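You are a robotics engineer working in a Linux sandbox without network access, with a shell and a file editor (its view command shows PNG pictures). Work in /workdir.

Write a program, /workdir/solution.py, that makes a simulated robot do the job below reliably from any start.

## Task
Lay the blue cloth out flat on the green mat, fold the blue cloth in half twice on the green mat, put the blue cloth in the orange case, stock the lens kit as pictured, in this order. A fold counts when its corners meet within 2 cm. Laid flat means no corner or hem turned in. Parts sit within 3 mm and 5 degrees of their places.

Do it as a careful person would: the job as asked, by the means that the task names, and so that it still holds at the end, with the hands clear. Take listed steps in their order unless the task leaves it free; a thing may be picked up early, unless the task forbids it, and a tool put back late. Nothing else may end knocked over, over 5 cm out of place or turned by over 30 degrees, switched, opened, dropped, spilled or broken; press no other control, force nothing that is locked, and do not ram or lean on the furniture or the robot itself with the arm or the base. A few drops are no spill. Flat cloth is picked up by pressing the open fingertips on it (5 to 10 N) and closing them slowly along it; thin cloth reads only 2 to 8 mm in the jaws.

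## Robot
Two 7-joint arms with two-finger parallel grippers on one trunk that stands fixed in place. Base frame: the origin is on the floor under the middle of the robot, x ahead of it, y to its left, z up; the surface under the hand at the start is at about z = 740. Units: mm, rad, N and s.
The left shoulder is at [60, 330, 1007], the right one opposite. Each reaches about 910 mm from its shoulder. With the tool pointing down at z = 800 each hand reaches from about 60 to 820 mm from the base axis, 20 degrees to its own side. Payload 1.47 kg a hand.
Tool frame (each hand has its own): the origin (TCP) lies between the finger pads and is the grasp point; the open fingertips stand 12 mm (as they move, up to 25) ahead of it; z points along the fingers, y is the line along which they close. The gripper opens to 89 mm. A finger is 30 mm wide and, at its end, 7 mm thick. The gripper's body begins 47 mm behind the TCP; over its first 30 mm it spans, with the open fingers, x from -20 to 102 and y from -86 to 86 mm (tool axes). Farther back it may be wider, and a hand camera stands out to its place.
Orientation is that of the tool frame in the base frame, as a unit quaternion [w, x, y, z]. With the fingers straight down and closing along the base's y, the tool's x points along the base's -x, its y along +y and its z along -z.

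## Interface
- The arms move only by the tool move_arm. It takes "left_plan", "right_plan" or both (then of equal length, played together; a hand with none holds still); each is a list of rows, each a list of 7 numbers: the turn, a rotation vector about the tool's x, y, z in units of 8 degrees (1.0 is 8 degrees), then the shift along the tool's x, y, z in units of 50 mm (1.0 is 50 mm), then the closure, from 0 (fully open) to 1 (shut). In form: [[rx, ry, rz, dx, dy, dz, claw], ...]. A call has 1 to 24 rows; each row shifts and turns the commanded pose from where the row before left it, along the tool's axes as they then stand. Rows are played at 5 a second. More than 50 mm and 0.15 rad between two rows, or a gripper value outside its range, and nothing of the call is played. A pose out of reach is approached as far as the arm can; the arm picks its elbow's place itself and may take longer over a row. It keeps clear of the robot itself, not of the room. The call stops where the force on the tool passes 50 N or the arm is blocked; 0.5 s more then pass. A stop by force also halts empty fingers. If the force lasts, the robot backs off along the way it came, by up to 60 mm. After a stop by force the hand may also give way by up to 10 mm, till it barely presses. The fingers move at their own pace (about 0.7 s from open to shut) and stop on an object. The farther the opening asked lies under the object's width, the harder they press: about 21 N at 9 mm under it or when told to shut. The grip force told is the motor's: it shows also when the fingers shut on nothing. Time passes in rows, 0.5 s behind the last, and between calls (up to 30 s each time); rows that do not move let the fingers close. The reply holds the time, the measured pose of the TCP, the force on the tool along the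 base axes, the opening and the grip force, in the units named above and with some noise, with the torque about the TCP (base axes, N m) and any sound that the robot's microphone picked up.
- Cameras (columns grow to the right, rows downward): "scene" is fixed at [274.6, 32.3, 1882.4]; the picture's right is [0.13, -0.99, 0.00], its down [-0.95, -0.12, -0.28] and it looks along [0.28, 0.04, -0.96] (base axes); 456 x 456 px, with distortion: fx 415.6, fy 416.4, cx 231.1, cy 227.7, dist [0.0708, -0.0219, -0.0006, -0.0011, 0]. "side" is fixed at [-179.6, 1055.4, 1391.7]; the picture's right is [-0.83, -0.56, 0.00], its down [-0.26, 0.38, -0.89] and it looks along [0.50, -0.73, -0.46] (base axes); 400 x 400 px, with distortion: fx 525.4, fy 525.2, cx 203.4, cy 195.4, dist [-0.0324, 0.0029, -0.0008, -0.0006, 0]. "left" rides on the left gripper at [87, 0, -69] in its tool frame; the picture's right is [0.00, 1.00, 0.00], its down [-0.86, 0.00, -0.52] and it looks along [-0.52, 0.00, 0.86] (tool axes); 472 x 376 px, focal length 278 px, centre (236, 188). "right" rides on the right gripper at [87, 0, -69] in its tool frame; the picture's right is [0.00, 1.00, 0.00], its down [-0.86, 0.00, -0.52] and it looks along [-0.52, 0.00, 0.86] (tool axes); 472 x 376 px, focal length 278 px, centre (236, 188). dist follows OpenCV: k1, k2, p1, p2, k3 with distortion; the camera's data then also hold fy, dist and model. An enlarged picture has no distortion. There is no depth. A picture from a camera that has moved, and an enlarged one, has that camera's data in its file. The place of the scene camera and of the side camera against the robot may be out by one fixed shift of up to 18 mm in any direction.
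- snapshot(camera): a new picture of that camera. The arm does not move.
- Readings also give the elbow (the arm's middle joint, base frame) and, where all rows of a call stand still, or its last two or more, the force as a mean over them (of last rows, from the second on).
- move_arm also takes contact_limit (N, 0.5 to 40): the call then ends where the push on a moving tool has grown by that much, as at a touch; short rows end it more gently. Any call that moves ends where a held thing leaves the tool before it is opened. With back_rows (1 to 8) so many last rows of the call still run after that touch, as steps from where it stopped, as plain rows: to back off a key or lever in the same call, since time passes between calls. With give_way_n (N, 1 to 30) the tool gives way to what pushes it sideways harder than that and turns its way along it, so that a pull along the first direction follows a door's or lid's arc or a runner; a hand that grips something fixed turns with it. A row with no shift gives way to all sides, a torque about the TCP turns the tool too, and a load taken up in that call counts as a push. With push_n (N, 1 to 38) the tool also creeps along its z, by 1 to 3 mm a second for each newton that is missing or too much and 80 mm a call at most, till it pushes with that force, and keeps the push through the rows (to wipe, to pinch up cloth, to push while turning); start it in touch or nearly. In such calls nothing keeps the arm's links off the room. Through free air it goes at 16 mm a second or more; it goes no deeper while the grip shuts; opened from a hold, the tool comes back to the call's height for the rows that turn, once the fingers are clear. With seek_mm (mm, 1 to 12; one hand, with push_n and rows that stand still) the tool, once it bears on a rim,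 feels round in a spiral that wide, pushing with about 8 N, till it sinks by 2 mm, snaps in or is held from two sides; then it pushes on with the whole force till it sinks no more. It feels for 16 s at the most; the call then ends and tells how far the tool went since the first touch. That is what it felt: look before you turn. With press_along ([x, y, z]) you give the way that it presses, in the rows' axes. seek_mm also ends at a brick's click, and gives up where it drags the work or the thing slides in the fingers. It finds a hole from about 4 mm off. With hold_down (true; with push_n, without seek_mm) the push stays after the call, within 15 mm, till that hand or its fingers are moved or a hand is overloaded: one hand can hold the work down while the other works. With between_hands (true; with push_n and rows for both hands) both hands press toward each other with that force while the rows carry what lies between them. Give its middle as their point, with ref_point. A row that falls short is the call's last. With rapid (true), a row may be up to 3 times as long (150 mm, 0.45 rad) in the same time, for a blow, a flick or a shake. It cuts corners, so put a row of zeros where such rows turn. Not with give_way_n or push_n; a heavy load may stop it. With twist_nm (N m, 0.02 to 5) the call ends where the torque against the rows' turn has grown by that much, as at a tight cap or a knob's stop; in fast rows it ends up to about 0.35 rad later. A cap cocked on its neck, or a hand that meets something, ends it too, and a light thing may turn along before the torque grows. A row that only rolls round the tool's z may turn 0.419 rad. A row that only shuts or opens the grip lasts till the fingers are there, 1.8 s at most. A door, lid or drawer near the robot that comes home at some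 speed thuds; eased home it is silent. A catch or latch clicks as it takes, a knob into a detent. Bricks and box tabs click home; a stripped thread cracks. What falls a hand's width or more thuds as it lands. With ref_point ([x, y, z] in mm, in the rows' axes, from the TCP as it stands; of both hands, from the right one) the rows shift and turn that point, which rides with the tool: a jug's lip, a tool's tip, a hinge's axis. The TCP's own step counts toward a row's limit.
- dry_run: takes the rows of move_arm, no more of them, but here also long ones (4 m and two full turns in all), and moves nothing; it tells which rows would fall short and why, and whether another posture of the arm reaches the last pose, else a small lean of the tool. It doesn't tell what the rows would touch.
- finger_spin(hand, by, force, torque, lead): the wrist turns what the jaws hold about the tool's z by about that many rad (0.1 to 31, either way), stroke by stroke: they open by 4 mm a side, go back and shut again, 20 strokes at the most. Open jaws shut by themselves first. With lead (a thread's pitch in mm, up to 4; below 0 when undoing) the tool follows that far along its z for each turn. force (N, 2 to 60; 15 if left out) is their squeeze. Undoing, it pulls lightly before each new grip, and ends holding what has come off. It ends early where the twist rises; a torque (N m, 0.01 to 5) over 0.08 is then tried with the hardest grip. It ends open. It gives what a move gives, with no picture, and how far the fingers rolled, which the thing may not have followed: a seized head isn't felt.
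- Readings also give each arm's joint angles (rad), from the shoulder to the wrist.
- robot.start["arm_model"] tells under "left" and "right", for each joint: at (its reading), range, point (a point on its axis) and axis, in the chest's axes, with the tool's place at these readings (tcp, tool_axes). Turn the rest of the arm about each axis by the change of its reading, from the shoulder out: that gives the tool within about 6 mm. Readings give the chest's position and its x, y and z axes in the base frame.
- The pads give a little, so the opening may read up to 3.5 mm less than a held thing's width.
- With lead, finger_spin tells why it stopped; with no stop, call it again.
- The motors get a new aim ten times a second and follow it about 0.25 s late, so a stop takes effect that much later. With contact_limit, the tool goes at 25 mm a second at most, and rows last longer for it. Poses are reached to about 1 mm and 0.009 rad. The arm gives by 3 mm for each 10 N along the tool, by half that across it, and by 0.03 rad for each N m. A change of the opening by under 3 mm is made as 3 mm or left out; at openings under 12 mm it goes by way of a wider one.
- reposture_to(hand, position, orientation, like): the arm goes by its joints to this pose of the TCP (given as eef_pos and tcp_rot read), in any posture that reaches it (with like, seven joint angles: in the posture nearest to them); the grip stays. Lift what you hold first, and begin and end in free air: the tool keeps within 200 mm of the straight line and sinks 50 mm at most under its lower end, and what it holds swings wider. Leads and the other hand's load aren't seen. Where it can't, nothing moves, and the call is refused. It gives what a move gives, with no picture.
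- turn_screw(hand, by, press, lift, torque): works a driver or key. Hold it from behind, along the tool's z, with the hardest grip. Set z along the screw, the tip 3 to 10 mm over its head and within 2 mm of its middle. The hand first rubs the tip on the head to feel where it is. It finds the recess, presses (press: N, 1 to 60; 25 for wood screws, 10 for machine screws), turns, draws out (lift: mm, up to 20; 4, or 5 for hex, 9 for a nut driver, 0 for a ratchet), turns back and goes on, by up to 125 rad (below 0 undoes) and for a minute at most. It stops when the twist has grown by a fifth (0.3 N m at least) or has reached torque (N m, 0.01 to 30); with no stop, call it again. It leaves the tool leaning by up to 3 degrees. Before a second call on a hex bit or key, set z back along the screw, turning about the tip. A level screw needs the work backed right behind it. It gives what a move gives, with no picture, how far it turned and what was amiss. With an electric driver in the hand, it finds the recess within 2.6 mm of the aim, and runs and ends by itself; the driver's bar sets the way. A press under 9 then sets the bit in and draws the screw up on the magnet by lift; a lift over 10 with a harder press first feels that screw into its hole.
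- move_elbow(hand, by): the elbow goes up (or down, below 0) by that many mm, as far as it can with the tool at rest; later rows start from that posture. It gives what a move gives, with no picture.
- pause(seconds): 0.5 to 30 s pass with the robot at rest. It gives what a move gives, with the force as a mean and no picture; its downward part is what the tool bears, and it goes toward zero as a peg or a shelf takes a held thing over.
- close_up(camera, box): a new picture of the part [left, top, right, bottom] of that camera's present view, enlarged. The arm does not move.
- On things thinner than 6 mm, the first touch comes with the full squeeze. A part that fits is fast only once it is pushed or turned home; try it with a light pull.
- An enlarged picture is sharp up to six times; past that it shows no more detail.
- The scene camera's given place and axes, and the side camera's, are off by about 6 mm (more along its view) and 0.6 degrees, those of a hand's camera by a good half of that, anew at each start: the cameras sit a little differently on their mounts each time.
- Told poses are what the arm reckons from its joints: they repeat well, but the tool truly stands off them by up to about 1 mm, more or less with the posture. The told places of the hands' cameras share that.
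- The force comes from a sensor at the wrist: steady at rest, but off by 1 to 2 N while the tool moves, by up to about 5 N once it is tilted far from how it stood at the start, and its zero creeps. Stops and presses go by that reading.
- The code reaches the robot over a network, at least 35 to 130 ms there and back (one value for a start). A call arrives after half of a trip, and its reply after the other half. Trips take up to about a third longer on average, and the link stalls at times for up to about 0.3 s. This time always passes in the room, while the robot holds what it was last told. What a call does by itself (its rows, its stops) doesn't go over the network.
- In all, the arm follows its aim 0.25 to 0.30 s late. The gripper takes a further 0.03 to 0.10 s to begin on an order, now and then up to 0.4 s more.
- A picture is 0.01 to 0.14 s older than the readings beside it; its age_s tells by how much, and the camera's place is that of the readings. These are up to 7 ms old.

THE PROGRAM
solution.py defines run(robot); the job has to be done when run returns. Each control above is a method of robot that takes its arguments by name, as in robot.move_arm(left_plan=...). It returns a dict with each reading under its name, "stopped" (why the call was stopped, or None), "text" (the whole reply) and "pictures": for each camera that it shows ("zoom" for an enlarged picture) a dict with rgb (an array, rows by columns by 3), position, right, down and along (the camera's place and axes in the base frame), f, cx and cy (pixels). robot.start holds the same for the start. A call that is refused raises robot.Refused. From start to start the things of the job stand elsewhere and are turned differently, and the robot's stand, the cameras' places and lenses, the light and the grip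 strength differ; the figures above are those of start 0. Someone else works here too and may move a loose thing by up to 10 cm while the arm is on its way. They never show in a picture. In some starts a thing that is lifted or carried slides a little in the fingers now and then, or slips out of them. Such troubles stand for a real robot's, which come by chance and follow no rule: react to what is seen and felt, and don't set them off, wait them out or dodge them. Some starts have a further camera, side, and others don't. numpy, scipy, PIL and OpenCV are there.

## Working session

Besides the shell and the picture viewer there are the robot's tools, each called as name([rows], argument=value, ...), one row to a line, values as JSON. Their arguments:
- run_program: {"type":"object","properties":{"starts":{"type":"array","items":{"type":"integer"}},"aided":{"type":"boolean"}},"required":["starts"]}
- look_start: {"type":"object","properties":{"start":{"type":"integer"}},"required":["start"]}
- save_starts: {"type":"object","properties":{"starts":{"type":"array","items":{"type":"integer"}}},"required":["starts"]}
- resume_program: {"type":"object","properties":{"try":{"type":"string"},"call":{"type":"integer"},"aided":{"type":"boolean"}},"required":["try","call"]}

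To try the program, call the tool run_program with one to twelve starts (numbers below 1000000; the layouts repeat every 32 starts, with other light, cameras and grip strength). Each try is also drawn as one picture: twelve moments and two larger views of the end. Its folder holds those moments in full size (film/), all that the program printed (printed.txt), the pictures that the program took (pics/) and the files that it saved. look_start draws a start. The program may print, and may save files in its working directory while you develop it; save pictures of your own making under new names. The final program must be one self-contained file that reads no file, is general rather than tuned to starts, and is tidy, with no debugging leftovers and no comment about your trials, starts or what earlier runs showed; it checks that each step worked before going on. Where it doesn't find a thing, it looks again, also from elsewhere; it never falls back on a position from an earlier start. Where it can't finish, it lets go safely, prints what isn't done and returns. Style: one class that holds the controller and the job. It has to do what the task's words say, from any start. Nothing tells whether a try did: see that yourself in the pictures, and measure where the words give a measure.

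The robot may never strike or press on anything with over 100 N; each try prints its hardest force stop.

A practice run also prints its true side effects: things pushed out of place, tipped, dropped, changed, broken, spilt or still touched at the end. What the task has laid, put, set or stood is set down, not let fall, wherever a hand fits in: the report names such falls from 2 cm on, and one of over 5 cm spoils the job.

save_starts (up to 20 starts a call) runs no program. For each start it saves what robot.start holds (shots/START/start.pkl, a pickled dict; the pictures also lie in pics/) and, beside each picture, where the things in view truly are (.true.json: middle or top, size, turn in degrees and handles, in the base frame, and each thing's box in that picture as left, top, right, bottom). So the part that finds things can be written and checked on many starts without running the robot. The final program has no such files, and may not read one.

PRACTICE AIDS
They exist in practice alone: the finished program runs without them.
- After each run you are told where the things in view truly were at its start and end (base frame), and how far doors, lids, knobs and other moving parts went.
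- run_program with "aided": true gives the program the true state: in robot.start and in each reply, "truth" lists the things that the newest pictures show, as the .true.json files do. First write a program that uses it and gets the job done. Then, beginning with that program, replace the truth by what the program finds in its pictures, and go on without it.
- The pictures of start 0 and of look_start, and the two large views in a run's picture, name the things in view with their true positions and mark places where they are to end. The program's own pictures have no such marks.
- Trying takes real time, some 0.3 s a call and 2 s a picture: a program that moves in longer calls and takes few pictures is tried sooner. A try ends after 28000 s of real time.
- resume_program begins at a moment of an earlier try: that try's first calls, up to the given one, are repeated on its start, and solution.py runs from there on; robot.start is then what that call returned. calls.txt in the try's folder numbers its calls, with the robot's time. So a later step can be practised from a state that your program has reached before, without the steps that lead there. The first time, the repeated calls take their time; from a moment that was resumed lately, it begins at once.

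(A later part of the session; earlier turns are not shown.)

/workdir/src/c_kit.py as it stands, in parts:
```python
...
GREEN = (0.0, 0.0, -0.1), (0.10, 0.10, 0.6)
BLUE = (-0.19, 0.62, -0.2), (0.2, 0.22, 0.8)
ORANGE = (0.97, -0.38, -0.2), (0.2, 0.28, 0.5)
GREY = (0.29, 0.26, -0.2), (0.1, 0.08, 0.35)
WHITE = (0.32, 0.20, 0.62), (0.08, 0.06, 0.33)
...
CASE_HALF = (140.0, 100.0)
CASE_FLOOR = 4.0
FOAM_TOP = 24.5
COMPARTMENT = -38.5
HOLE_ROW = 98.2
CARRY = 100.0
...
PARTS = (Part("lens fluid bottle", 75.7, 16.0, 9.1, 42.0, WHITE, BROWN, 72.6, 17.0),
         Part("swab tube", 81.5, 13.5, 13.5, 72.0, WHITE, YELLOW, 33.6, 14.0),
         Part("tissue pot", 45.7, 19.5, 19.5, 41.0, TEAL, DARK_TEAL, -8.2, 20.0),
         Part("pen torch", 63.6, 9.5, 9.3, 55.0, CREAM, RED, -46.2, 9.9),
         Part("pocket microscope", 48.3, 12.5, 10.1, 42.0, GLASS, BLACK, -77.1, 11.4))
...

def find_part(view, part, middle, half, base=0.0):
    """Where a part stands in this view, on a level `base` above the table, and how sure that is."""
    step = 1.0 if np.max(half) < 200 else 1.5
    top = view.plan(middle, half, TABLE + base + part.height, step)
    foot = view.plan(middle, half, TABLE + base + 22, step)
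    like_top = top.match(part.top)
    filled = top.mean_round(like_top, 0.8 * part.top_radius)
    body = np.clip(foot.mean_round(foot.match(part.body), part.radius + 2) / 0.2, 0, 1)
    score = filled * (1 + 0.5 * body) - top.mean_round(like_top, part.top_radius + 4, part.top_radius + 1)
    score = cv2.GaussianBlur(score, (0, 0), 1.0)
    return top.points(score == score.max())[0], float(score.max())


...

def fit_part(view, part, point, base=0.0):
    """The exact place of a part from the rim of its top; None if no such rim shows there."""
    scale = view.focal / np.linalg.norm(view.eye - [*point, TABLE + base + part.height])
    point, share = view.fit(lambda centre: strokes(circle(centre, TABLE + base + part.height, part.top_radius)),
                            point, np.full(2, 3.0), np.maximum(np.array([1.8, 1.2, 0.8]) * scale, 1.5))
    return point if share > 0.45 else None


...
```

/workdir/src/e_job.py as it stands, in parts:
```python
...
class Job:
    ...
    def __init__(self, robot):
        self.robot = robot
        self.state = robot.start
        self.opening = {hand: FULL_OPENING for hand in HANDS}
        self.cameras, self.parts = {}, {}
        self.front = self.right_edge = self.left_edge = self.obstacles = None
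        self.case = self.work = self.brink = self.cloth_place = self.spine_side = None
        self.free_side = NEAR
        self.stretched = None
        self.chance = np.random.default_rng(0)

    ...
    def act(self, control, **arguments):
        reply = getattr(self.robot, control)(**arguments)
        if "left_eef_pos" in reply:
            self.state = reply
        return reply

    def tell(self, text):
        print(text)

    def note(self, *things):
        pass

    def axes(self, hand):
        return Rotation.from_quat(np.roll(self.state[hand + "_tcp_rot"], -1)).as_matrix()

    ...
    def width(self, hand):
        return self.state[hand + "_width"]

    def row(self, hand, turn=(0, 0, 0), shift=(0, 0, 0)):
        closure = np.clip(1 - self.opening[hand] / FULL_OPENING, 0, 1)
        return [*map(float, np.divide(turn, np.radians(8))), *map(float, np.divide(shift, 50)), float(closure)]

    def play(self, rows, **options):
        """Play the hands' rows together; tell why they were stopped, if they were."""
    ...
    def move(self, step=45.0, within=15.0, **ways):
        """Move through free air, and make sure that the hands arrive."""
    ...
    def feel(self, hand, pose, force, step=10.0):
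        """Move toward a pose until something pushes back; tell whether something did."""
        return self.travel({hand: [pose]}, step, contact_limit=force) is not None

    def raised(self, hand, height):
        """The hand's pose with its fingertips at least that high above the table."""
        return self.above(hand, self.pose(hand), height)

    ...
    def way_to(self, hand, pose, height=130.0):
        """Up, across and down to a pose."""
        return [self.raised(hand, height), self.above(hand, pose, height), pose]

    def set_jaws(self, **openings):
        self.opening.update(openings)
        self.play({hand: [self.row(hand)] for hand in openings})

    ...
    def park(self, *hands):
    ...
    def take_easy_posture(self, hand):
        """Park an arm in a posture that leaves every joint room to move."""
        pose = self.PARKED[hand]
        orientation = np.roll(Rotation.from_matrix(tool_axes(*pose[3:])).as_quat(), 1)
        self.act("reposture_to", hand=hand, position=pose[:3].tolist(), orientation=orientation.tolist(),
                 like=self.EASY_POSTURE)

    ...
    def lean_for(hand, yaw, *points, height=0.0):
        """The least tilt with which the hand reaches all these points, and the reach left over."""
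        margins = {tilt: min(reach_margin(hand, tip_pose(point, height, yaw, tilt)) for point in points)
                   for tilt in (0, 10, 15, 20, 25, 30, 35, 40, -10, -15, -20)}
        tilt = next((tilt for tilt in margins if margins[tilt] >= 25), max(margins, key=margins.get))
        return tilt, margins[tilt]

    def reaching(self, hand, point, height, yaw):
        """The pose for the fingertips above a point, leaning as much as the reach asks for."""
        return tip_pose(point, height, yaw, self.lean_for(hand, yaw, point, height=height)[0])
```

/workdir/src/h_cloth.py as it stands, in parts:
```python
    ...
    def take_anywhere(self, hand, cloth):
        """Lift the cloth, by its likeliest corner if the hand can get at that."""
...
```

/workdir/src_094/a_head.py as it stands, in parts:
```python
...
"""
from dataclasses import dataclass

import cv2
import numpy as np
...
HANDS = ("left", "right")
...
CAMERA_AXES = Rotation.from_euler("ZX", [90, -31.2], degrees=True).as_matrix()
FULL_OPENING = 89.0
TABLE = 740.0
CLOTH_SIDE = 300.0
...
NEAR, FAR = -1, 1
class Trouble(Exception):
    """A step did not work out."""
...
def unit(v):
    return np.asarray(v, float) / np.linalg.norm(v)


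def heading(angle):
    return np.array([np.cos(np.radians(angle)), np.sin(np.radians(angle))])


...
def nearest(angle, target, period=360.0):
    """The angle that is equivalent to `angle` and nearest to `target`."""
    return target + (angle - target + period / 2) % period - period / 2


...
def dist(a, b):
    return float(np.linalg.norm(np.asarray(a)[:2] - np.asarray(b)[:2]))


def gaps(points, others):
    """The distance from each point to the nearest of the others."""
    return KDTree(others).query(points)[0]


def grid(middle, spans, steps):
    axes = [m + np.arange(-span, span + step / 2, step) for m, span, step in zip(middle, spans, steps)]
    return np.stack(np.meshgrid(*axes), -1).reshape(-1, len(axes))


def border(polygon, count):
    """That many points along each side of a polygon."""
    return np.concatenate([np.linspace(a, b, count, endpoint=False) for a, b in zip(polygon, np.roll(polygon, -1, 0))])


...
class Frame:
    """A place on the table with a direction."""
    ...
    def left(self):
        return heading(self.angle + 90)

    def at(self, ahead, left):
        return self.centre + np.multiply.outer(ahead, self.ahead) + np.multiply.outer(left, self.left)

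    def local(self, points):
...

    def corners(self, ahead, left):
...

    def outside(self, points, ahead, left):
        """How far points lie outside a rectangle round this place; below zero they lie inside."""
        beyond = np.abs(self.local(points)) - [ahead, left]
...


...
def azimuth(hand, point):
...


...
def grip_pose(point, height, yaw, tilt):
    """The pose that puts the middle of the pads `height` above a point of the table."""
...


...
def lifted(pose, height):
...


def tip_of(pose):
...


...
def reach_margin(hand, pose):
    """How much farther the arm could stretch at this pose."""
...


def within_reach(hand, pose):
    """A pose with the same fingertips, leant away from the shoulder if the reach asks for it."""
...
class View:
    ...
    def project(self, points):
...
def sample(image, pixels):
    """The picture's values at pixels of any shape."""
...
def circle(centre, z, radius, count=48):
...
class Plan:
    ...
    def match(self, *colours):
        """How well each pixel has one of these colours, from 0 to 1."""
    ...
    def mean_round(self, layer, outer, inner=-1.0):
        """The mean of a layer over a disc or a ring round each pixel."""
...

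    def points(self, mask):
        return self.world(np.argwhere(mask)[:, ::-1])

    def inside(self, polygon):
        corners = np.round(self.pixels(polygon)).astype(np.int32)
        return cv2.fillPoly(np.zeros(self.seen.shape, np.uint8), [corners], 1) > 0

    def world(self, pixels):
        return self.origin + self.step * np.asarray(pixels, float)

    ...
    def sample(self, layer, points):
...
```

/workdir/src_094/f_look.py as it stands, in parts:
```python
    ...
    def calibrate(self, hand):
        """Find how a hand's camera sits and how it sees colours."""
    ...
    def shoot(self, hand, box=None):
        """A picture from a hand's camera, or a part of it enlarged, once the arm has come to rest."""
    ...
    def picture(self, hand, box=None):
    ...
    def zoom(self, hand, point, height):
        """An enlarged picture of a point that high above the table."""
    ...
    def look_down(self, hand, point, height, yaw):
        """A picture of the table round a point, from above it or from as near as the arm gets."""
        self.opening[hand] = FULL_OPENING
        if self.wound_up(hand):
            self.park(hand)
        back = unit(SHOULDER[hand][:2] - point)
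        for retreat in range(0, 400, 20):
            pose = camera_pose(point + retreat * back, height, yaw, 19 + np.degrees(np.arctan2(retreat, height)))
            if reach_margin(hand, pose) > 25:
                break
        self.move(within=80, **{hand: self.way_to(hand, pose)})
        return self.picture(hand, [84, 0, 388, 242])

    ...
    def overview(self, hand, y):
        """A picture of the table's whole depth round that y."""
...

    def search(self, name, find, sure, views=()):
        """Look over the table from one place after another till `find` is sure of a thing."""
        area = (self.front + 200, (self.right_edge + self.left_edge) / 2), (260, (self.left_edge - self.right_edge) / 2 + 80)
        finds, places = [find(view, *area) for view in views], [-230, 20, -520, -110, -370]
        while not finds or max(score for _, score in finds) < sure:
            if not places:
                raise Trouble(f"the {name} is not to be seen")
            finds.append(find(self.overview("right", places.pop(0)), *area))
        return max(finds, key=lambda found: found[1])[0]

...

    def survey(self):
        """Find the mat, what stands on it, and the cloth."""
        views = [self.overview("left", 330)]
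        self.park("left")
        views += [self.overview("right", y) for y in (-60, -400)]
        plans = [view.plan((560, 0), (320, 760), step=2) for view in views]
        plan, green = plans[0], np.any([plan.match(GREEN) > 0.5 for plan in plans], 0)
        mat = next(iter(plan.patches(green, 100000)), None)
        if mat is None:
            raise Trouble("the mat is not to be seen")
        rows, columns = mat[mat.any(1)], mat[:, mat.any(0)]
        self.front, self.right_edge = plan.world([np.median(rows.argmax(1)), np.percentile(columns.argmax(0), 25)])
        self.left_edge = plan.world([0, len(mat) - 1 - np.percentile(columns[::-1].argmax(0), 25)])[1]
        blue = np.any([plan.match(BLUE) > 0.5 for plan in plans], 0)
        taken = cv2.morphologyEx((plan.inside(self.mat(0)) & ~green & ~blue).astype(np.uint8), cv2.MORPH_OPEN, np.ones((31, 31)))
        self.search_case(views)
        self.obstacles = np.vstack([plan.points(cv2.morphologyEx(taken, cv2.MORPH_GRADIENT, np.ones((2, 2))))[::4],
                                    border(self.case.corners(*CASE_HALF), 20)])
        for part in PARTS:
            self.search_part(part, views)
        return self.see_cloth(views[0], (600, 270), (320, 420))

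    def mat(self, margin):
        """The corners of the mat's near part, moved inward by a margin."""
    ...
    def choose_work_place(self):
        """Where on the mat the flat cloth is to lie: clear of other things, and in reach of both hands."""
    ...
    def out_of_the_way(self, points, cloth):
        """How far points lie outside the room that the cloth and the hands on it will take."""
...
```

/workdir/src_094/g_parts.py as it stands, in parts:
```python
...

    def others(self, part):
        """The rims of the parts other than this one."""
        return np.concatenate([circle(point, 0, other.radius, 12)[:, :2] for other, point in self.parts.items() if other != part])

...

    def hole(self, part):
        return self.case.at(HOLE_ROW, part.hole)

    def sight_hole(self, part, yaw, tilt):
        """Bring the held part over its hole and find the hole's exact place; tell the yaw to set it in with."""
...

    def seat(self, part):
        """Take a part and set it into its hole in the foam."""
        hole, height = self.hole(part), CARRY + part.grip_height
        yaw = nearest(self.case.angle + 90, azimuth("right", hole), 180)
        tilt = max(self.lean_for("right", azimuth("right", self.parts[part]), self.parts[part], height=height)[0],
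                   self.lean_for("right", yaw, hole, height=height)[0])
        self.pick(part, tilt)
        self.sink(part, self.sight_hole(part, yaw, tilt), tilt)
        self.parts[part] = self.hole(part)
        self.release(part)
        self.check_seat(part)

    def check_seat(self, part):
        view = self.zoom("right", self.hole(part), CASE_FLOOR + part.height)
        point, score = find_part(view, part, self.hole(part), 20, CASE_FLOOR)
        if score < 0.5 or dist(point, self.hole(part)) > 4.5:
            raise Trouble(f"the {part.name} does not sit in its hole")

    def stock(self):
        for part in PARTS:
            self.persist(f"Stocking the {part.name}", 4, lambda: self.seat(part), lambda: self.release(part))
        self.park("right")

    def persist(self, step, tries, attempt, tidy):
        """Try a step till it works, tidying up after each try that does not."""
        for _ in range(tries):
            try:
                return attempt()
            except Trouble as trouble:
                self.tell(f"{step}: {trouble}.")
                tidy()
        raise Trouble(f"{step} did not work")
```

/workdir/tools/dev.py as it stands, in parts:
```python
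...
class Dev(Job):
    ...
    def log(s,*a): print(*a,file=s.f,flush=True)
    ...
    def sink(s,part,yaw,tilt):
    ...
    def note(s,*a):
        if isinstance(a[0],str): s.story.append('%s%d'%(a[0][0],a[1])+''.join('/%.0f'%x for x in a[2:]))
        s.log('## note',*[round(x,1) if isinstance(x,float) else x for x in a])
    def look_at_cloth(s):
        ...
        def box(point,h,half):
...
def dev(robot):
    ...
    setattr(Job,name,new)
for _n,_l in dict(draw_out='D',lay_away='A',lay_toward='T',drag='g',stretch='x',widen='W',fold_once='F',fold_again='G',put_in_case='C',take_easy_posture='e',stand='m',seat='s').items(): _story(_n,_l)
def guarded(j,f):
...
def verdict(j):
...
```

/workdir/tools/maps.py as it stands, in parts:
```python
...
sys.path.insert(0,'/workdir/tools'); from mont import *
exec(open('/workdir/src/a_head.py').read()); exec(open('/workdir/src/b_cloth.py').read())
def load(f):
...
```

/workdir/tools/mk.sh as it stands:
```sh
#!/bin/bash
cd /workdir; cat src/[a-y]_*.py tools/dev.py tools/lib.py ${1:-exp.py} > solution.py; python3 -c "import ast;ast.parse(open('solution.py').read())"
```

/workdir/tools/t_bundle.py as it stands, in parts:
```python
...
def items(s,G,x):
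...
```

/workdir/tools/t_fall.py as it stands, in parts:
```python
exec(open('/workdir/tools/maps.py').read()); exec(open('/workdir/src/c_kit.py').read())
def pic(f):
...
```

```bash
cd /workdir; cp -r src src_095; python3 - <<'EOF'
import re
p='src/a_head.py'; s=open(p).read()
s=s.replace('''    def points(self, mask):
        return self.world(np.argwhere(mask)[:, ::-1])
''','''    def points(self, mask):
        return self.world(np.argwhere(mask)[:, ::-1])

    def peak(self, score, possible=None):
        """The point with the highest score, among those that `possible` allows, and that score."""
        points = self.points(np.ones_like(self.seen))
        score = score.ravel() * (possible(points) if possible else 1)
        return points[np.argmax(score)], float(score.max())
''')
open(p,'w').write(s)
p='src/c_kit.py'; s=open(p).read()
a=s.index('def find_part('); b=s.index('def fit_part(')
s=s[:a]+'''def find_part(view, part, middle, half, base=0.0, possible=None):
    """Where a part stands in this view, on a level `base` above the table, and how sure that is."""
    step = 1.0 if np.max(half) < 200 else 1.5
    top = view.plan(middle, half, TABLE + base + part.height, step)
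    foot = view.plan(middle, half, TABLE + base + 22, step)
    like_top = top.match(part.top)
    filled = top.mean_round(like_top, 0.8 * part.top_radius)
    body = np.clip(foot.mean_round(foot.match(part.body), part.radius + 2) / 0.2, 0, 1)
    score = filled * (1 + 0.5 * body) - top.mean_round(like_top, part.top_radius + 4, part.top_radius + 1)
    return top.peak(cv2.GaussianBlur(score, (0, 0), 1.0), possible)


def find_fallen(view, part, middle, half, base=0.0, possible=None):
    """Where a part lies on its side in this view, along which line, and how sure that is."""
    step = 1.5 if np.max(half) < 200 else 3.0
    plan = view.plan(middle, np.add(half, 50), TABLE + base + part.radius, step)
    body, ground = plan.match(part.body), plan.match(GREEN, ORANGE, GREY, BLUE)
    solid, around = np.maximum(plan.seen - ground, body), np.maximum(ground, plan.match(WHITE) / 2) - body
    offsets = np.stack(np.meshgrid(*[np.arange(-54, 55, step)] * 2), -1)
    angles, scores = np.arange(0, 180, 4 * step), []
    for angle in angles:
        beyond = Frame(np.zeros(2), angle).outside(offsets, part.height / 2, part.radius)
        inner, outer = ((zone / zone.sum()).astype(np.float32) for zone in (beyond < -1, (beyond > 2) & (beyond < 9)))
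        scores.append((cv2.filter2D(solid, -1, inner) + cv2.filter2D(around, -1, outer)
                       + np.minimum(cv2.filter2D(body, -1, inner) / 0.25, 1)) / 3)
    point, score = plan.peak(np.max(scores, 0), possible)
    return Frame(point, angles[plan.sample(np.argmax(scores, 0), point)]), score


def top_lies_ahead(view, part, place):
    """Whether a lying part, seen from beyond its far end, has its top at that end."""
    plan = view.plan(place.centre, 70, TABLE + part.radius, 0.5)
    light = plan.match((part.top[0], np.multiply(part.top[1], [1.3, 1.3, 2])))
    ends = [Frame(place.at(way * part.height / 2, 0), place.angle).corners(part.radius + 4, part.radius) for way in (FAR, NEAR)]
    far, near = (light[plan.inside(end)].sum() * plan.step ** 2 for end in ends)
    return far - near > 0.5 * part.top_radius ** 2


'''+s[b:]
s=s.replace('''FOAM_TOP = 24.5
''','''ON_CLOTH = 10.0
FOAM_TOP = 24.5
FOAM_EDGE = 60.0
''')
open(p,'w').write(s)

p='src/e_job.py'; s=open(p).read()
s=s.replace("self.cameras, self.parts = {}, {}","self.cameras, self.parts, self.fallen = {}, {}, {}\n        self.empty_places = []")
open(p,'w').write(s)

p='src/f_look.py'; s=open(p).read()
a=s.index('    def search(self'); b=s.index('    def survey(self')
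s=s[:a]+'''    def search(self, name, find, sure, views):
        """Look over the table from one place after another, adding to the views, till `find` is sure of a thing."""
        area = (self.front + 200, (self.right_edge + self.left_edge) / 2), (260, (self.left_edge - self.right_edge) / 2 + 80)
        finds, places = [find(view, *area) for view in views], [-230, 20, -520, -110, -370]
        while not finds or max(score for _, score in finds) < sure:
            if not places:
                raise Trouble(f"the {name} is not to be seen")
            views.append(self.overview("right", places.pop(0)))
            finds.append(find(views[-1], *area))
        return max(finds, key=lambda found: found[1])[0]

    def search_case(self, views):
        self.case = self.search("case", find_case, 1.5, views)

    def search_part(self, part, views):
        try:
            self.parts[part] = self.search(part.name, partial(self.spot, part, False), 0.98, views)
        except Trouble:
            self.parts[part] = self.search(part.name, partial(self.spot, part, True), 0.72, views).centre

    def ground(self, part, lying, points):
        """How high above the table a part rests at these points: on the mat, the cloth, the foam or in a hole."""
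        level = np.where(self.case.local(points)[..., 0] > FOAM_EDGE, FOAM_TOP, ON_CLOTH) * (self.case.outside(points, *CASE_HALF) < 0)
        for other in () if lying else PARTS:
            sunk = np.linalg.norm(points - self.hole(other), axis=-1) < other.hole_radius - part.radius + 6
            level = np.where(sunk, CASE_FLOOR, level)
        return level

    def spot(self, part, lying, view, middle, half):
        """The likeliest place in a view for a standing or a lying part, and how sure that is."""
        taken = [(point, other.radius + 8) for other, point in self.parts.items() if other != part]
        taken += [(point, 25) for point in self.empty_places]

        def possible(level, points):
            fits = (self.ground(part, lying, points) == level) & (points[:, 0] > self.front - 10)
            if lying:
                fits &= (view.project(np.c_[points, np.full(len(points), TABLE)])[:, 1] < FINGER_ROW) & (points[:, 1] > self.right_edge - 20)
            return np.all([fits, *(np.linalg.norm(points - point, axis=1) > room for point, room in taken)], 0)

        levels = [0.0] + [CASE_FLOOR, ON_CLOTH, FOAM_TOP][lying:] * bool(self.case.outside(middle, *CASE_HALF) < np.max(half))
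        find = find_fallen if lying else find_part
        return max((find(view, part, middle, half, level, partial(possible, level)) for level in levels), key=lambda found: found[1])

'''+s[b:]
s=s.replace("[84, 0, 388, 242]","[84, 0, 388, FINGER_ROW]")
open(p,'w').write(s)
p='src/a_head.py'; s=open(p).read()
s=s.replace("from dataclasses import dataclass\n","from dataclasses import dataclass\nfrom functools import partial\n").replace("FULL_OPENING = 89.0\n","FINGER_ROW = 242\nFULL_OPENING = 89.0\n")
open(p,'w').write(s)

p='src/g_parts.py'; s=open(p).read()
a=s.index('    def others(self'); b=s.index('    def hole(self')
s=s[:a]+'''    def spread(self, part):
        """How far a part reaches from its middle, as it stands or lies."""
        return np.hypot(part.radius, part.height / 2 * (part in self.fallen))

    def others(self, part):
        """The rims of the parts other than this one."""
        return np.concatenate([circle(point, 0, self.spread(other), 12)[:, :2] for other, point in self.parts.items() if other != part])

    def grip_yaw(self, part, point, tilt):
        """The yaw that leaves the fingers most room round a part."""
        rims = np.vstack([self.others(part), border(self.case.corners(*CASE_HALF), 20)])
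        outward = azimuth("right", point)

        def merit(yaw):
            room = Frame(point, yaw).outside(rims, 17 + tilt / 2, part.radius + 26).min()
            reach = reach_margin("right", grip_pose(point, CARRY + part.grip_height, yaw, tilt))
            return min(room, 15) + min(reach, 20) - 0.03 * abs(yaw - outward)

        return max(outward + np.arange(-90, 91, 10), key=merit)

    def hover(self, part, point, yaw, tilt):
        """Bring the right hand to the height at which it carries a part, above a point."""
        pose = within_reach("right", grip_pose(point, CARRY + part.grip_height, yaw, tilt))
        self.move(right=[self.raised("right", tip_of(pose)[2] - TABLE), pose])

    def locate(self, part, tilt):
        """Hover over a part, and find its exact place and whether it has fallen over; tell the yaw to take it with."""
        self.empty_places = []
        for _ in range(8):
            aim = self.parts[part]
            yaw = self.grip_yaw(part, aim, tilt)
            self.opening["right"] = FULL_OPENING
            self.hover(part, aim, yaw, tilt)
            view = self.picture("right")
            point, standing = self.spot(part, False, view, aim, 120)
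            level, exact = self.ground(part, False, point), None
            if standing > 0.6 and dist(point, aim) < 15:
                exact = fit_part(self.zoom("right", point, level + part.height), part, point, level)
            place, lying = self.spot(part, True, view, aim, 120) if standing < (1.15 if exact is None else 0.9) else (None, 0)
            self.note(part.name, standing, exact is None, lying, place, point)
            self.fallen.pop(part, None)
            if lying > 0.75:
                self.parts[part], self.fallen[part] = place.centre, nearest(place.angle, azimuth("right", aim), 180)
            elif standing > (0.6 if dist(point, aim) < 15 else 0.95):
                self.parts[part] = point if exact is None else exact
            else:
                self.empty_places.append(aim)
                self.search_part(part, [])
                continue
            if dist(self.parts[part], aim) < 15:
                return self.fallen.get(part, yaw)
        raise Trouble(f"the {part.name} is not where it seemed to be")

    def holds(self, part, hand="right"):
        return self.opening[hand] == 0 and -9 < self.width(hand) - 2 * part.radius < 3

    def check_part(self, part, hand="right"):
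        if not self.holds(part, hand):
            raise Trouble(f"the {part.name} is not in the fingers")

    def hold_height(self, part, tilt):
        """How high above its support the middle of the pads takes a part."""
        return max(part.radius + 3, 4 + np.abs(heading(tilt)) @ [12, 15]) if part in self.fallen else part.grip_height

    def grasp(self, hand, part, point, yaw, tilt):
        """Lower a hovering hand round a part and shut it."""
        lying = part in self.fallen
        level = self.ground(part, lying, point)
        self.opening[hand] = 2 * part.radius + 22
        self.move(step=20, **{hand: grip_pose(point, level + (70 if lying else part.height + 25), yaw, tilt)})
        pose = grip_pose(point, level + self.hold_height(part, tilt), yaw, tilt)
        if self.feel(hand, pose, 4):
            if not lying or self.pose(hand)[2] > pose[2] + part.radius / 2:
                raise Trouble(f"the fingers met something at the {part.name}")
            self.move(**{hand: lifted(self.pose(hand), 3)})
        self.set_jaws(**{hand: 0})
        self.check_part(part, hand)

    def pick(self, part, tilt):
        """Take a part with the right hand and lift it; tell the yaw and the tilt with which it is held."""
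        yaw, tilt = self.locate(part, tilt), tilt * (part not in self.fallen)
        self.grasp("right", part, self.parts[part], yaw, tilt)
        self.move(step=25, right=lifted(self.pose("right"), CARRY))
        return yaw, tilt

    def bring(self, part, point, yaw, tilt):
        self.move(step=30, right=grip_pose(point, CARRY + part.grip_height, yaw, tilt))
        self.check_part(part)

    def release(self, part, hand="right"):
        """Open the fingers a little and lift them off a part."""
        self.set_jaws(**{hand: max(2 * part.radius + 14, self.opening[hand])})
        pose = self.pose(hand)
        self.move(step=20, **{hand: lifted(pose, max(TABLE + CARRY + part.grip_height - tip_of(pose)[2] - 12, 0))})

    def set_down(self, part, point, yaw, tilt):
        """Set the held part down on the mat."""
        height = self.hold_height(part, tilt)
        self.bring(part, point, yaw, tilt)
        self.move(step=20, right=grip_pose(point, height + 30, yaw, tilt))
        self.feel("right", grip_pose(point, height - 12, yaw, tilt), 3)
        self.parts[part] = point
        self.release(part)

    def recover(self, part, spot):
        """After a mishap, set a part that is still held down at that spot; else it is to be sought under the hand."""
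        self.release(part, "left")
        self.park("left")
        if self.holds(part):
            self.move(step=15, right=lifted(self.pose("right"), max(TABLE + CARRY + part.grip_height - self.pose("right")[2], 0)))
            return self.set_down(part, spot, *self.pose("right")[3:5])
        if self.opening["right"] == 0:
            self.parts[part] = tip_of(self.pose("right"))[:2]
        self.release(part)

    def free_spot(self, part, cloth):
        """A place on the mat where a part is in nothing's way."""
        spots = grid(self.mat(0).mean(0) - [150, 0], (120, (self.left_edge - self.right_edge) / 2 - 30), (10, 10))
        spots = spots[[reach_margin("right", grip_pose(spot, CARRY + part.grip_height, 0, 0)) > 20 for spot in spots]]
        rooms = [self.out_of_the_way(spots, cloth), gaps(spots, self.others(part)) - 40, gaps(spots, self.obstacles) - 45,
                 self.case.outside(spots, *CASE_HALF) - 45, spots[:, 0] - self.front - 25, spots[:, 1] - self.right_edge - 25]
        return spots[np.argmax(np.min(rooms, 0))]

    def make_room(self, cloth):
        """Set aside the parts that are in the cloth's way."""
        def set_aside(part):
            tilt = self.lean_for("right", azimuth("right", self.parts[part]), self.parts[part], height=CARRY + part.grip_height)[0]
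            tilt, spot = self.pick(part, tilt)[1], self.free_spot(part, cloth)
            self.set_down(part, spot, self.grip_yaw(part, spot, tilt), tilt)

        parts = sorted(PARTS, key=lambda part: self.out_of_the_way(self.parts[part], cloth))
        self.persist("Making room", [part for part in parts if self.out_of_the_way(self.parts[part], cloth) < 0],
                     set_aside, lambda part: self.recover(part, self.free_spot(part, cloth)))
        self.park("right")

    def clearing(self, part):
        """A free place that both hands reach once the cloth is off the mat."""
        x, y = max(self.front + 60, 505), np.clip(self.case.corners(*CASE_HALF)[:, 1].max() + 110, 120, 190)
        return max((np.array([x, y - aside]) for aside in (0, 70, 140)), key=lambda spot: min(gaps(spot, self.others(part)), 55))

    def stand_up(self, part):
        """Lay the fallen part that the right hand holds in the clearing, and turn it onto its foot with the left hand."""
        spot = self.clearing(part)
        self.set_down(part, spot, 0, 0)
        self.park("right")
        self.opening["left"] = FULL_OPENING
        self.move(left=self.way_to("left", grip_pose(spot + [50, 0], 85, 0, 0)))
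        view = self.picture("left")
        place, score = find_fallen(view, part, spot, 60)
        if score < 0.7:
            raise Trouble(f"the {part.name} does not lie where it was laid")
        place = Frame(place.centre, nearest(place.angle, 0, 180))
        way, tilt = (FAR, -20) if top_lies_ahead(view, part, place) else (NEAR, 60)
        self.note(part.name, place, score, way)
        hold = min(part.grip_height - 3, part.height / 2 + 12)
        point = place.at(way * (hold - part.height / 2), 0)
        self.grasp("left", part, point, place.angle, tilt)
        self.move(step=15, left=[grip_pose(point, hold + 25, place.angle, tilt + turn) for turn in (0, 90 * way)])
        self.feel("left", grip_pose(point, hold - 12, place.angle, tilt + 90 * way), 3)
        self.check_part(part, "left")
        self.parts[part] = point + way * (self.hold_height(part, tilt) - part.radius) * place.ahead
        del self.fallen[part]
        self.release(part, "left")
        self.park("left")

'''+s[b:]
a=s.index('    def seat(self')
s=s[:a]+'''    def seat(self, part):
        """Take a part and set it into its hole in the foam; one that has fallen over is stood up first."""
        hole, height = self.hole(part), CARRY + part.grip_height
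        for _ in range(3):
            yaw = nearest(self.case.angle + 90, azimuth("right", hole), 180)
            tilt = max(self.lean_for("right", azimuth("right", self.parts[part]), self.parts[part], height=height)[0],
                       self.lean_for("right", yaw, hole, height=height)[0])
            self.pick(part, tilt)
            if part not in self.fallen:
                break
            self.stand_up(part)
        else:
            raise Trouble(f"the {part.name} does not stay upright")
        self.sink(part, self.sight_hole(part, yaw, tilt), tilt)
        self.parts[part] = self.hole(part)
        self.release(part)
        if not self.is_seated(part, self.zoom("right", self.hole(part), CASE_FLOOR + part.height)):
            raise Trouble(f"the {part.name} does not sit in its hole")

    def is_seated(self, part, view):
        point, score = find_part(view, part, self.hole(part), 20, CASE_FLOOR)
        return score > 0.5 and dist(point, self.hole(part)) < 4.5

    def stock(self):
        self.park("left")
        self.persist("Stocking the kit", list(PARTS), self.seat, lambda part: self.recover(part, self.clearing(part)))

    def persist(self, step, parts, attempt, tidy):
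        """Do a step for each of these parts. After a try that does not work, tidy up and come back to that part."""
        for _ in range(len(parts) + 10):
            if not parts:
                return
            part = parts.pop(0)
            try:
                attempt(part)
            except Trouble as trouble:
                self.tell(f"{step}: {trouble}.")
                parts.insert(0 if self.mishaps[part] % 2 == 0 else len(parts), part)
                self.mishaps[part] += 1
                try:
                    tidy(part)
                except Trouble:
                    self.release(part)
        if parts:
            raise Trouble(f"{step} did not work for the {' and the '.join(part.name for part in parts)}")
'''
open(p,'w').write(s)
p='src/e_job.py'; s=open(p).read()
s=s.replace("        self.empty_places = []","        self.empty_places, self.mishaps = [], dict.fromkeys(PARTS, 0)")
open(p,'w').write(s)
p='tools/dev.py'; s=open(p).read()
s=s.replace("stand='m',seat='s'","set_down='m',seat='s',stand_up='U'")
s=s.replace("        if isinstance(a[0],str): s.story","        if isinstance(a[0],str) and a[0] in [p.name for p in PARTS]: t=s.T.get(a[0]); a=a+(('TRUE',t['centre'],t['tilt'],t['yaw']) if t else ())\n        elif isinstance(a[0],str): s.story")
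s=s.replace("round(x,1) if isinstance(x,float)","round(x,2) if isinstance(x,float)")
open(p,'w').write(s)
EOF
cat > tools/exp_drop.py <<'EOF'
import pickle
def run(robot):
    j=dev(robot); D=[]; shoot=j.shoot; left=set(PARTS)
    def grab(hand,box=None):
        import sys
        p=shoot(hand,box)
        if hand in j.cameras and j.case: D.append((j.n,sys._getframe(2).f_code.co_name,dict({k:p[k] for k in ('rgb','position','right','down','along','f','cx','cy')},cam=j.cameras[hand],truth={k:dict(v) for k,v in j.T.items() if k in [q.name for q in PARTS]+['lens kit case']})))
        return p
    j.shoot=grab; sight=j.sight_hole
    def drop(part,yaw,tilt):
        if part not in left: return sight(part,yaw,tilt)
        left.discard(part); to=j.hole(part); u=unit(to-j.parts[part]); L=dist(to,j.parts[part])
        f=j.rng.uniform(.1,.8); n=int(L/30)+1; rows=[]; n0=max(int(f*n),1)
        for i in range(n0+1):
            if i>=n0-2: j.opening['right']=2*part.radius+8
            rows.append(j.row('right',shift=j.axes('right').T@[*(u*L/n*(i<n0)),0]))
        j.play({'right':rows}); j.act('pause',seconds=1.5); j.opening['right']=0; j.act('snapshot',camera='scene'); t=j.T[part.name]
        j.log('## drop',part.name,t['centre'],'in case',j.case.local(t['centre']),'tilt',t['tilt'],t['foot_top_z']); j.story.append('drop%d/%d/%d'%(t['tilt'],t['foot_top_z'][0]-740,dist(tip_of(j.pose('right')),t['centre'])))
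        raise Trouble('dropped')
    j.sight_hole=drop
    def f():
        for h in HANDS: j.take_easy_posture(h)
        for h in HANDS: j.calibrate(h)
        cloth=j.survey(); j.rng=np.random.default_rng(int(j.case.centre.sum()*7)); j.work=j.choose_work_place()
        j.log(cloth.centre,cloth.box(),j.clearing(PARTS[0]))
        if gaps(j.clearing(PARTS[0]),cloth.outline)<110 or dist(j.clearing(PARTS[0]),cloth.centre)<110:
            j.take_anywhere('left',cloth); j.move(left=[j.raised('left',330),j.reaching('left',(j.front+170,j.left_edge-60),330,0),j.reaching('left',(j.front+200,j.left_edge-60),40,0)]); j.set_jaws(left=89); j.park('left')
        j.stock(); verdict(j)
    guarded(j,f); pickle.dump(D,open('data.pkl','wb'))
EOF
tools/mk.sh tools/exp_drop.py
```

```text
(no output)
```

run_program(starts=[28,21], aided=true)

```text
start 28: the program ran to its end; ended at 492 s after 321 calls; force stops 0; side effects: none; picture: runs/096_start28/film.png
truly, at the start (base frame, mm): blue cloth middle [668.0, 263.0, 759.0], its own corners [[644.0, 357.0, 744.0], [619.0, 271.0, 741.0], [624.0, 161.0, 741.0], [740.0, 272.0, 743.0]], 24% lying open; green mat top [725.0, 55.0, 740.0], turned 90.0 degrees; orange case top [713.0, -42.0, 744.0], turned 91.0 degrees; lens kit case middle [714.0, -80.0, 754.0], turned -89.0 degrees; lens fluid bottle middle [602.0, 108.0, 778.0], turned -160.0 degrees; swab tube middle [564.0, -150.0, 781.0], turned -90.0 degrees; tissue pot middle [446.0, -151.0, 763.0], turned -82.0 degrees; pen torch middle [518.0, -207.0, 772.0], turned 63.0 degrees; pocket microscope middle [475.0, -344.0, 764.0], turned 133.0 degrees
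truly, at the end (base frame, mm): blue cloth middle [668.0, 263.0, 759.0], its own corners [[644.0, 357.0, 744.0], [619.0, 271.0, 741.0], [624.0, 161.0, 741.0], [740.0, 272.0, 743.0]], 24% lying open; green mat top [725.0, 55.0, 740.0], turned 90.0 degrees; orange case top [711.0, -42.0, 744.0], turned 92.0 degrees; lens kit case middle [712.0, -80.0, 754.0], turned -88.0 degrees; lens fluid bottle middle [628.0, 21.0, 769.0], turned 177.0 degrees; swab tube middle [749.0, -177.0, 785.0], turned 36.0 degrees; tissue pot middle [707.0, -178.0, 767.0], turned -99.0 degrees; pen torch middle [670.0, -180.0, 776.0], turned 57.0 degrees; pocket microscope middle [639.0, -179.0, 768.0], turned 82.0 degrees; leaflet middle [938.0, -166.0, 873.0], turned -93.0 degrees
e e s drop72/-3/67 ! s ! s drop90/20/26 ! s U m s drop0/0/53 ! s s drop0/0/50 ! s s drop87/-6/59 ! s U m s ! s ! s ! s ! s ! Trouble('Stocking the kit did not work for the lens fluid bottle') 470s

start 21: the program ran to its end; ended at 733 s after 473 calls; force stops 0; side effects: none; picture: runs/096_start21/film.png
truly, at the start (base frame, mm): blue cloth middle [667.0, 235.0, 761.0], its own corners [[597.0, 304.0, 744.0], [622.0, 211.0, 744.0], [670.0, 123.0, 741.0], [729.0, 278.0, 741.0]], 25% lying open; green mat top [725.0, 105.0, 740.0], turned 90.0 degrees; orange case top [663.0, -57.0, 744.0], turned 101.0 degrees; lens kit case middle [670.0, -95.0, 754.0], turned -79.0 degrees; lens fluid bottle middle [565.0, -297.0, 778.0], turned 175.0 degrees; swab tube middle [502.0, -181.0, 781.0], turned -57.0 degrees; tissue pot middle [576.0, 136.0, 763.0], turned 4.0 degrees; pen torch middle [492.0, -107.0, 772.0], turned 11.0 degrees; pocket microscope middle [463.0, -255.0, 764.0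], turned 32.0 degrees
truly, at the end (base frame, mm): blue cloth middle [632.0, 526.0, 758.0], its own corners [[626.0, 545.0, 782.0], [552.0, 522.0, 744.0], [656.0, 473.0, 741.0], [604.0, 523.0, 765.0]], 21% lying open; green mat top [725.0, 105.0, 740.0], turned 90.0 degrees; orange case top [663.0, -57.0, 744.0], turned 101.0 degrees; lens kit case middle [670.0, -95.0, 754.0], turned -79.0 degrees; lens fluid bottle middle [760.0, -178.0, 782.0], turned 173.0 degrees; swab tube middle [721.0, -185.0, 785.0], turned -92.0 degrees; tissue pot middle [680.0, -193.0, 767.0], turned -16.0 degrees; pen torch middle [643.0, -201.0, 776.0], turned 13.0 degrees; pocket microscope middle [505.0, 170.0, 752.0], turned -86.0 degrees
e e d2 s drop0/0/19 ! s s drop90/-6/94 ! s U m s drop0/0/53 ! s s drop0/0/23 ! s s drop87/-6/40 ! s U m ! s ! s ! s ! s ! s ! Trouble('Stocking the kit did not work for the pocket microscope') 754s
```

```bash
cd /workdir; for s in 28 21; do echo == $s; grep -E '^## (note|TELL|drop)' runs/096_start$s/log.txt | cut -c1-230 | sed 's/Frame(centre=array//; s/np.float64//g' | head -60; done
```

```text
== 28
## note lens fluid bottle 1.41 False 0 None [602. 110.] TRUE [602.0, 108.0, 778.0] 0 -160.0
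## drop lens fluid bottle [634.0, 34.0, 770.0] in case [-117.4  -69.6] tilt 72 [737.0, 803.0]
## TELL Stocking the kit: dropped.
## note lens fluid bottle 1.24 True 0 None [646.  47.] TRUE [634.0, 34.0, 770.0] 72 -173.0
## note lens fluid bottle 0.96 True 0.7 ([632.,  30.]), angle=(120.0)) [626.  66.] TRUE [634.0, 34.0, 770.0] 72 -173.0
## note lens fluid bottle 0.92 False 0 None [622.  70.] TRUE [634.0, 34.0, 770.0] 72 -173.0
## TELL Stocking the kit: the lens fluid bottle is not in the fingers.
## note swab tube 1.48 False 0 None [ 564. -150.] TRUE [564.0, -150.0, 781.0] 0 -90.0
## drop swab tube [677.0, -149.0, 777.0] in case [ 67.4 -35.2] tilt 90 [760.0, 794.0]
## TELL Stocking the kit: dropped.
## note swab tube 0.86 True 0.86 ([ 675., -149.]), angle=(6.0)) [ 693. -152.] TRUE [677.0, -149.0, 777.0] 90 -86.0
## note swab tube 0.91 True 0.86 ([ 676. , -149.5]), angle=(6.0)) [ 697. -143.] TRUE [677.0, -149.0, 777.0] 90 -86.0
## note swab tube ([513.5, 246.5]), angle=(12.0)) 0.89 1 TRUE [527.0, 248.0, 753.0] 90 102.0
## note swab tube 1.2 False 0 None [532. 250.] TRUE [532.0, 250.0, 781.0] 0 84.0
## note tissue pot 1.47 False 0 None [ 447. -150.] TRUE [446.0, -151.0, 763.0] 0 -82.0
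## drop tissue pot [452.0, -151.0, 763.0] in case [  57.9 -262.4] tilt 0 [740.0, 786.0]
## TELL Stocking the kit: dropped.
## note tissue pot 1.48 True 0 None [ 452. -151.] TRUE [452.0, -151.0, 763.0] 0 -77.0
## note tissue pot 1.47 False 0 None [ 453. -151.] TRUE [452.0, -151.0, 763.0] 0 -77.0
## note pen torch 1.44 False 0 None [ 517. -207.] TRUE [518.0, -207.0, 772.0] 0 63.0
## drop pen torch [518.0, -206.0, 772.0] in case [ 117.1 -199. ] tilt 0 [740.0, 804.0]
## TELL Stocking the kit: dropped.
## note pen torch 1.44 True 0 None [ 518. -206.] TRUE [518.0, -206.0, 772.0] 0 69.0
## note pen torch 1.44 False 0 None [ 518. -206.] TRUE [518.0, -206.0, 772.0] 0 69.0
## note pocket microscope 1.45 False 0 None [ 475. -343.] TRUE [475.0, -344.0, 764.0] 0 133.0
## drop pocket microscope [477.0, -297.0, 752.0] in case [ 206.8 -244.2] tilt 87 [734.0, 770.0]
## TELL Stocking the kit: dropped.
## note pocket microscope 0.0 True 0.75 ([ 408.5, -141.5]), angle=(84.0)) [ 452. -165.] TRUE [477.0, -297.0, 752.0] 87 75.0
## note pocket microscope 0.0 True 0.87 ([ 476.5, -291. ]), angle=(162.0)) [ 288. -262.] TRUE [477.0, -297.0, 752.0] 87 75.0
## note pocket microscope 0.0 True 0.78 ([ 405., -203.]), angle=(84.0)) [ 356. -411.] TRUE [477.0, -297.0, 752.0] 87 75.0
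## note pocket microscope 0.0 True 0.9 ([ 478. , -296.5]), angle=(156.0)) [ 285. -323.] TRUE [477.0, -297.0, 752.0] 87 75.0
## note pocket microscope 0.0 True 0.81 ([ 479., -298.]), angle=(156.0)) [ 358. -416.] TRUE [477.0, -297.0, 752.0] 87 75.0
## note pocket microscope ([509., 170.]), angle=(0.0)) 0.82 -1 TRUE [502.0, 171.0, 752.0] 87 97.0
## note pocket microscope 1.23 False 0 None [486. 171.] TRUE [486.0, 171.0, 764.0] 0 129.0
## note lens fluid bottle 0.96 True 0.72 ([628. ,  26.5]), angle=(90.0)) [631.  64.] TRUE [631.0, 30.0, 770.0] 73 176.0
## TELL Stocking the kit: the fingers met something at the lens fluid bottle.
## note lens fluid bottle 0.92 True 0.72 ([632.,  29.]), angle=(102.0)) [624.  68.] TRUE [633.0, 32.0, 770.0] 73 -175.0
## TELL Stocking the kit: the lens fluid bottle is not in the fingers.
## note lens fluid bottle 0.92 False 0 None [624.  66.] TRUE [636.0, 32.0, 770.0] 73 -172.0
## TELL Stocking the kit: the lens fluid bottle is not in the fingers.
## note lens fluid bottle 0.97 True 0.74 ([626.5,  26. ]), angle=(90.0)) [634.  61.] TRUE [630.0, 28.0, 770.0] 74 173.0
## TELL Stocking the kit: the fingers met something at the lens fluid bottle.
## note lens fluid bottle 0.94 False 0 None [633.  64.] TRUE [632.0, 30.0, 770.0] 73 -178.0
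## TELL Stocking the kit: the lens fluid bottle is not in the fingers.
== 21
## note doubt 2.67
## note lens fluid bottle 1.46 False 0 None [ 565. -296.] TRUE [565.0, -297.0, 778.0] 0 175.0
## drop lens fluid bottle [565.0, -296.0, 778.0] in case [ 176.8 -139.2] tilt 0 [740.0, 816.0]
## TELL Stocking the kit: dropped.
## note lens fluid bottle 1.35 True 0 None [ 565. -295.] TRUE [565.0, -296.0, 778.0] 0 175.0
## note lens fluid bottle 1.44 False 0 None [ 565. -296.] TRUE [565.0, -296.0, 778.0] 0 175.0
## note swab tube 1.49 False 0 None [ 502. -181.] TRUE [502.0, -181.0, 781.0] 0 -57.0
## drop swab tube [456.0, -163.0, 753.0] in case [  17.1 -220. ] tilt 90 [734.0, 773.0]
## TELL Stocking the kit: dropped.
## note swab tube 0.88 True 0.97 ([ 459.5, -164. ]), angle=(162.0)) [ 440. -154.] TRUE [456.0, -163.0, 753.0] 90 -109.0
## note swab tube 0.57 True 0.97 ([ 455., -163.]), angle=(162.0)) [ 447. -147.] TRUE [456.0, -163.0, 753.0] 90 -109.0
## note swab tube ([507.5, 169.5]), angle=(0.0)) 0.93 -1 TRUE [505.0, 168.0, 753.0] 90 -90.0
## note swab tube 1.48 False 0 None [485. 170.] TRUE [485.0, 169.0, 781.0] 0 -55.0
## note tissue pot 1.44 False 0 None [576. 136.] TRUE [576.0, 136.0, 763.0] 0 4.0
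## drop tissue pot [588.0, 99.0, 763.0] in case [-208.3  -33.8] tilt 0 [740.0, 786.0]
## TELL Stocking the kit: dropped.
## note tissue pot 1.46 True 0 None [588. 100.] TRUE [588.0, 99.0, 763.0] 0 11.0
## note tissue pot 1.45 False 0 None [588. 100.] TRUE [588.0, 99.0, 763.0] 0 11.0
## note pen torch 1.43 False 0 None [ 492. -107.] TRUE [492.0, -107.0, 772.0] 0 11.0
## drop pen torch [497.0, -110.0, 772.0] in case [ -22.9 -168.1] tilt 0 [740.0, 804.0]
## TELL Stocking the kit: dropped.
## note pen torch 1.39 True 0 None [ 496. -110.] TRUE [497.0, -110.0, 772.0] 0 28.0
## note pen torch 1.43 False 0 None [ 496. -110.] TRUE [497.0, -110.0, 772.0] 0 28.0
## note pocket microscope 1.47 False 0 None [ 462. -255.] TRUE [463.0, -255.0, 764.0] 0 32.0
## drop pocket microscope [503.0, -209.0, 752.0] in case [  76.3 -184.3] tilt 87 [734.0, 770.0]
## TELL Stocking the kit: dropped.
## note pocket microscope 0.01 True 0.97 ([ 503.5, -209. ]), angle=(90.0)) [ 452. -120.] TRUE [503.0, -209.0, 752.0] 87 -3.0
## note pocket microscope 0.0 True 0.99 ([ 502. , -209.5]), angle=(84.0)) [ 582. -175.] TRUE [503.0, -209.0, 752.0] 87 -3.0
## note pocket microscope ([486.5, 281.5]), angle=(-90.0)) 0.8 -1 TRUE [505.0, 170.0, 752.0] 87 -86.0
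## TELL Stocking the kit: the pocket microscope is not in the fingers.
## note pocket microscope 0.0 True 0.82 ([539. ,  11.5]), angle=(36.0)) [439.  54.] TRUE [505.0, 170.0, 752.0] 87 -86.0
## note pocket microscope 0.0 True 0.79 ([ 424.5, -117.5]), angle=(96.0)) [433. -68.] TRUE [505.0, 170.0, 752.0] 87 -86.0
## note pocket microscope 0.0 True 0.84 ([ 399.5, -274.5]), angle=(66.0)) [421. -44.] TRUE [505.0, 170.0, 752.0] 87 -86.0
## note pocket microscope 0.0 True 0.78 ([ 401., -201.]), angle=(90.0)) [ 480. -366.] TRUE [505.0, 170.0, 752.0] 87 -86.0
## note pocket microscope 0.0 True 0.79 ([ 400.5, -131. ]), angle=(90.0)) [ 281. -321.] TRUE [505.0, 170.0, 752.0] 87 -86.0
## note pocket microscope 0.0 True 0.72 ([399.5, -68.5]), angle=(84.0)) [421. -46.] TRUE [505.0, 170.0, 752.0] 87 -86.0
## note pocket microscope 0.0 True 0.85 ([534.5,  -6. ]), angle=(0.0)) [434. 164.] TRUE [505.0, 170.0, 752.0] 87 -86.0
## note pocket microscope 0.0 True 0.97 ([506.5, 163. ]), angle=(0.0)) [451.  72.] TRUE [505.0, 170.0, 752.0] 87 -86.0
## TELL Stocking the kit: the pocket microscope is not where it seemed to be.
## note pocket microscope 0.0 True 0.82 ([537. ,  -5.5]), angle=(174.0)) [386.  43.] TRUE [505.0, 170.0, 752.0] 87 -86.0
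## note pocket microscope 0.0 True 0.96 ([506.5, 163. ]), angle=(0.0)) [452.  95.] TRUE [505.0, 170.0, 752.0] 87 -86.0
## note pocket microscope 0.01 True 0.82 ([403.5, 159.5]), angle=(96.0)) [440. 214.] TRUE [505.0, 170.0, 752.0] 87 -86.0
## note pocket microscope 0.0 True 0.83 ([456.,  -4.]), angle=(42.0)) [284.  40.] TRUE [505.0, 170.0, 752.0] 87 -86.0
## note pocket microscope 0.0 True 0.74 ([398.5,  28.5]), angle=(84.0)) [431. -91.] TRUE [505.0, 170.0, 752.0] 87 -86.0
## note pocket microscope 0.0 True 0.81 ([404. , 160.5]), angle=(96.0)) [439. 283.] TRUE [505.0, 170.0, 752.0] 87 -86.0
## note pocket microscope 0.0 True 0.68 ([430.5,  -2.5]), angle=(162.0)) [284.  40.] TRUE [505.0, 170.0, 752.0] 87 -86.0
## note pocket microscope 0.0 True 0.81 ([536.,   0.]), angle=(0.0)) [440.  50.] TRUE [505.0, 170.0, 752.0] 87 -86.0
## TELL Stocking the kit: the pocket microscope is not where it seemed to be.
## note pocket microscope 0.0 True 0.91 ([505.5, 169. ]), angle=(0.0)) [451.  96.] TRUE [505.0, 170.0, 752.0] 87 -86.0
## note pocket microscope 0.0 True 0.84 ([535.5,  -1. ]), angle=(0.0)) [439. 213.] TRUE [505.0, 170.0, 752.0] 87 -86.0
## note pocket microscope 0.01 True 0.95 ([505.5, 168. ]), angle=(0.0)) [451. 118.] TRUE [505.0, 170.0, 752.0] 87 -86.0
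## note pocket microscope 0.0 True 0.84 ([537.,  -2.]), angle=(0.0)) [440. 207.] TRUE [505.0, 170.0, 752.0] 87 -86.0
## note pocket microscope 0.0 True 0.91 ([506.5, 167. ]), angle=(0.0)) [451.  74.] TRUE [505.0, 170.0, 752.0] 87 -86.0
## note pocket microscope 0.0 True 0.82 ([537.,  -3.]), angle=(0.0)) [439.  47.] TRUE [505.0, 170.0, 752.0] 87 -86.0
## note pocket microscope 0.01 True 0.98 ([506.5, 166. ]), angle=(0.0)) [452. 101.] TRUE [505.0, 170.0, 752.0] 87 -86.0
## note pocket microscope 0.0 True 0.82 ([535.5,  -4. ]), angle=(0.0)) [440. 260.] TRUE [505.0, 170.0, 752.0] 87 -86.0
## TELL Stocking the kit: the pocket microscope is not where it seemed to be.
## note pocket microscope 0.01 True 0.98 ([507., 165.]), angle=(0.0)) [451. 110.] TRUE [505.0, 170.0, 752.0] 87 -86.0
## note pocket microscope 0.0 True 0.82 ([535.,  -5.]), angle=(0.0)) [387.  45.] TRUE [505.0, 170.0, 752.0] 87 -86.0
## note pocket microscope 0.0 True 0.97 ([507.5, 164. ]), angle=(0.0)) [451.  62.] TRUE [505.0, 170.0, 752.0] 87 -86.0
```

```bash
cd /workdir; cat tools/maps.py; python3 - <<'EOF'
import pickle,cv2,numpy as np
ims=[]
for s in (28,21):
    D=pickle.load(open(f'runs/096_start{s}/data.pkl','rb')); print([(i,n,w) for i,(n,w,p) in enumerate(D) if w in('stand_up',)],len(D))
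    for n,w,p in D:
        if w=='stand_up': ims.append(p['rgb'])
D=pickle.load(open(f'runs/096_start21/data.pkl','rb')); L=[p['rgb'] for n,w,p in D if w=='locate' and p['rgb'].shape==(376,472,3)]; ims+=L[-3:]
D=pickle.load(open(f'runs/096_start28/data.pkl','rb')); L=[p['rgb'] for n,w,p in D if w=='locate' and p['rgb'].shape==(376,472,3)]; ims+=L[-2:]
cv2.imwrite('view/a.png',np.vstack([np.hstack(ims[i:i+3]) for i in (0,3,6)])[...,::-1])
EOF
```

```text
import sys,glob,re,json,ast,pickle
sys.path.insert(0,'/workdir/tools'); from mont import *
exec(open('/workdir/src/a_head.py').read()); exec(open('/workdir/src/b_cloth.py').read())
def load(f):
    "a saved map as a Plan centred on (0,0), with the drawn marks painted out"
    im=cv2.imread(f); im=np.ascontiguousarray(im[::-1,::-1].transpose(1,0,2))
    b,g,r=[im[...,i].astype(float) for i in range(3)]
    blue=((b-g)/(b+g+1)>.07).astype(np.uint8); near=cv2.dilate(blue,np.ones((15,15)))>0
    marks=((r-cv2.medianBlur(im[...,2],9))>28)&near
    im=cv2.inpaint(im,cv2.dilate(marks.astype(np.uint8),np.ones((3,3))),3,cv2.INPAINT_TELEA)
    h,w=im.shape[:2]
    return Plan(im[...,::-1].copy(),im.sum(2)>0,np.array([-w/2,-h/2]),1.0,np.full(3,128.))
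def up(im): return np.ascontiguousarray(im.transpose(1,0,2)[::-1,::-1])
[(10, 89, 'stand_up'), (36, 233, 'stand_up')] 51
[(11, 100, 'stand_up'), (34, 235, 'stand_up')] 105
```

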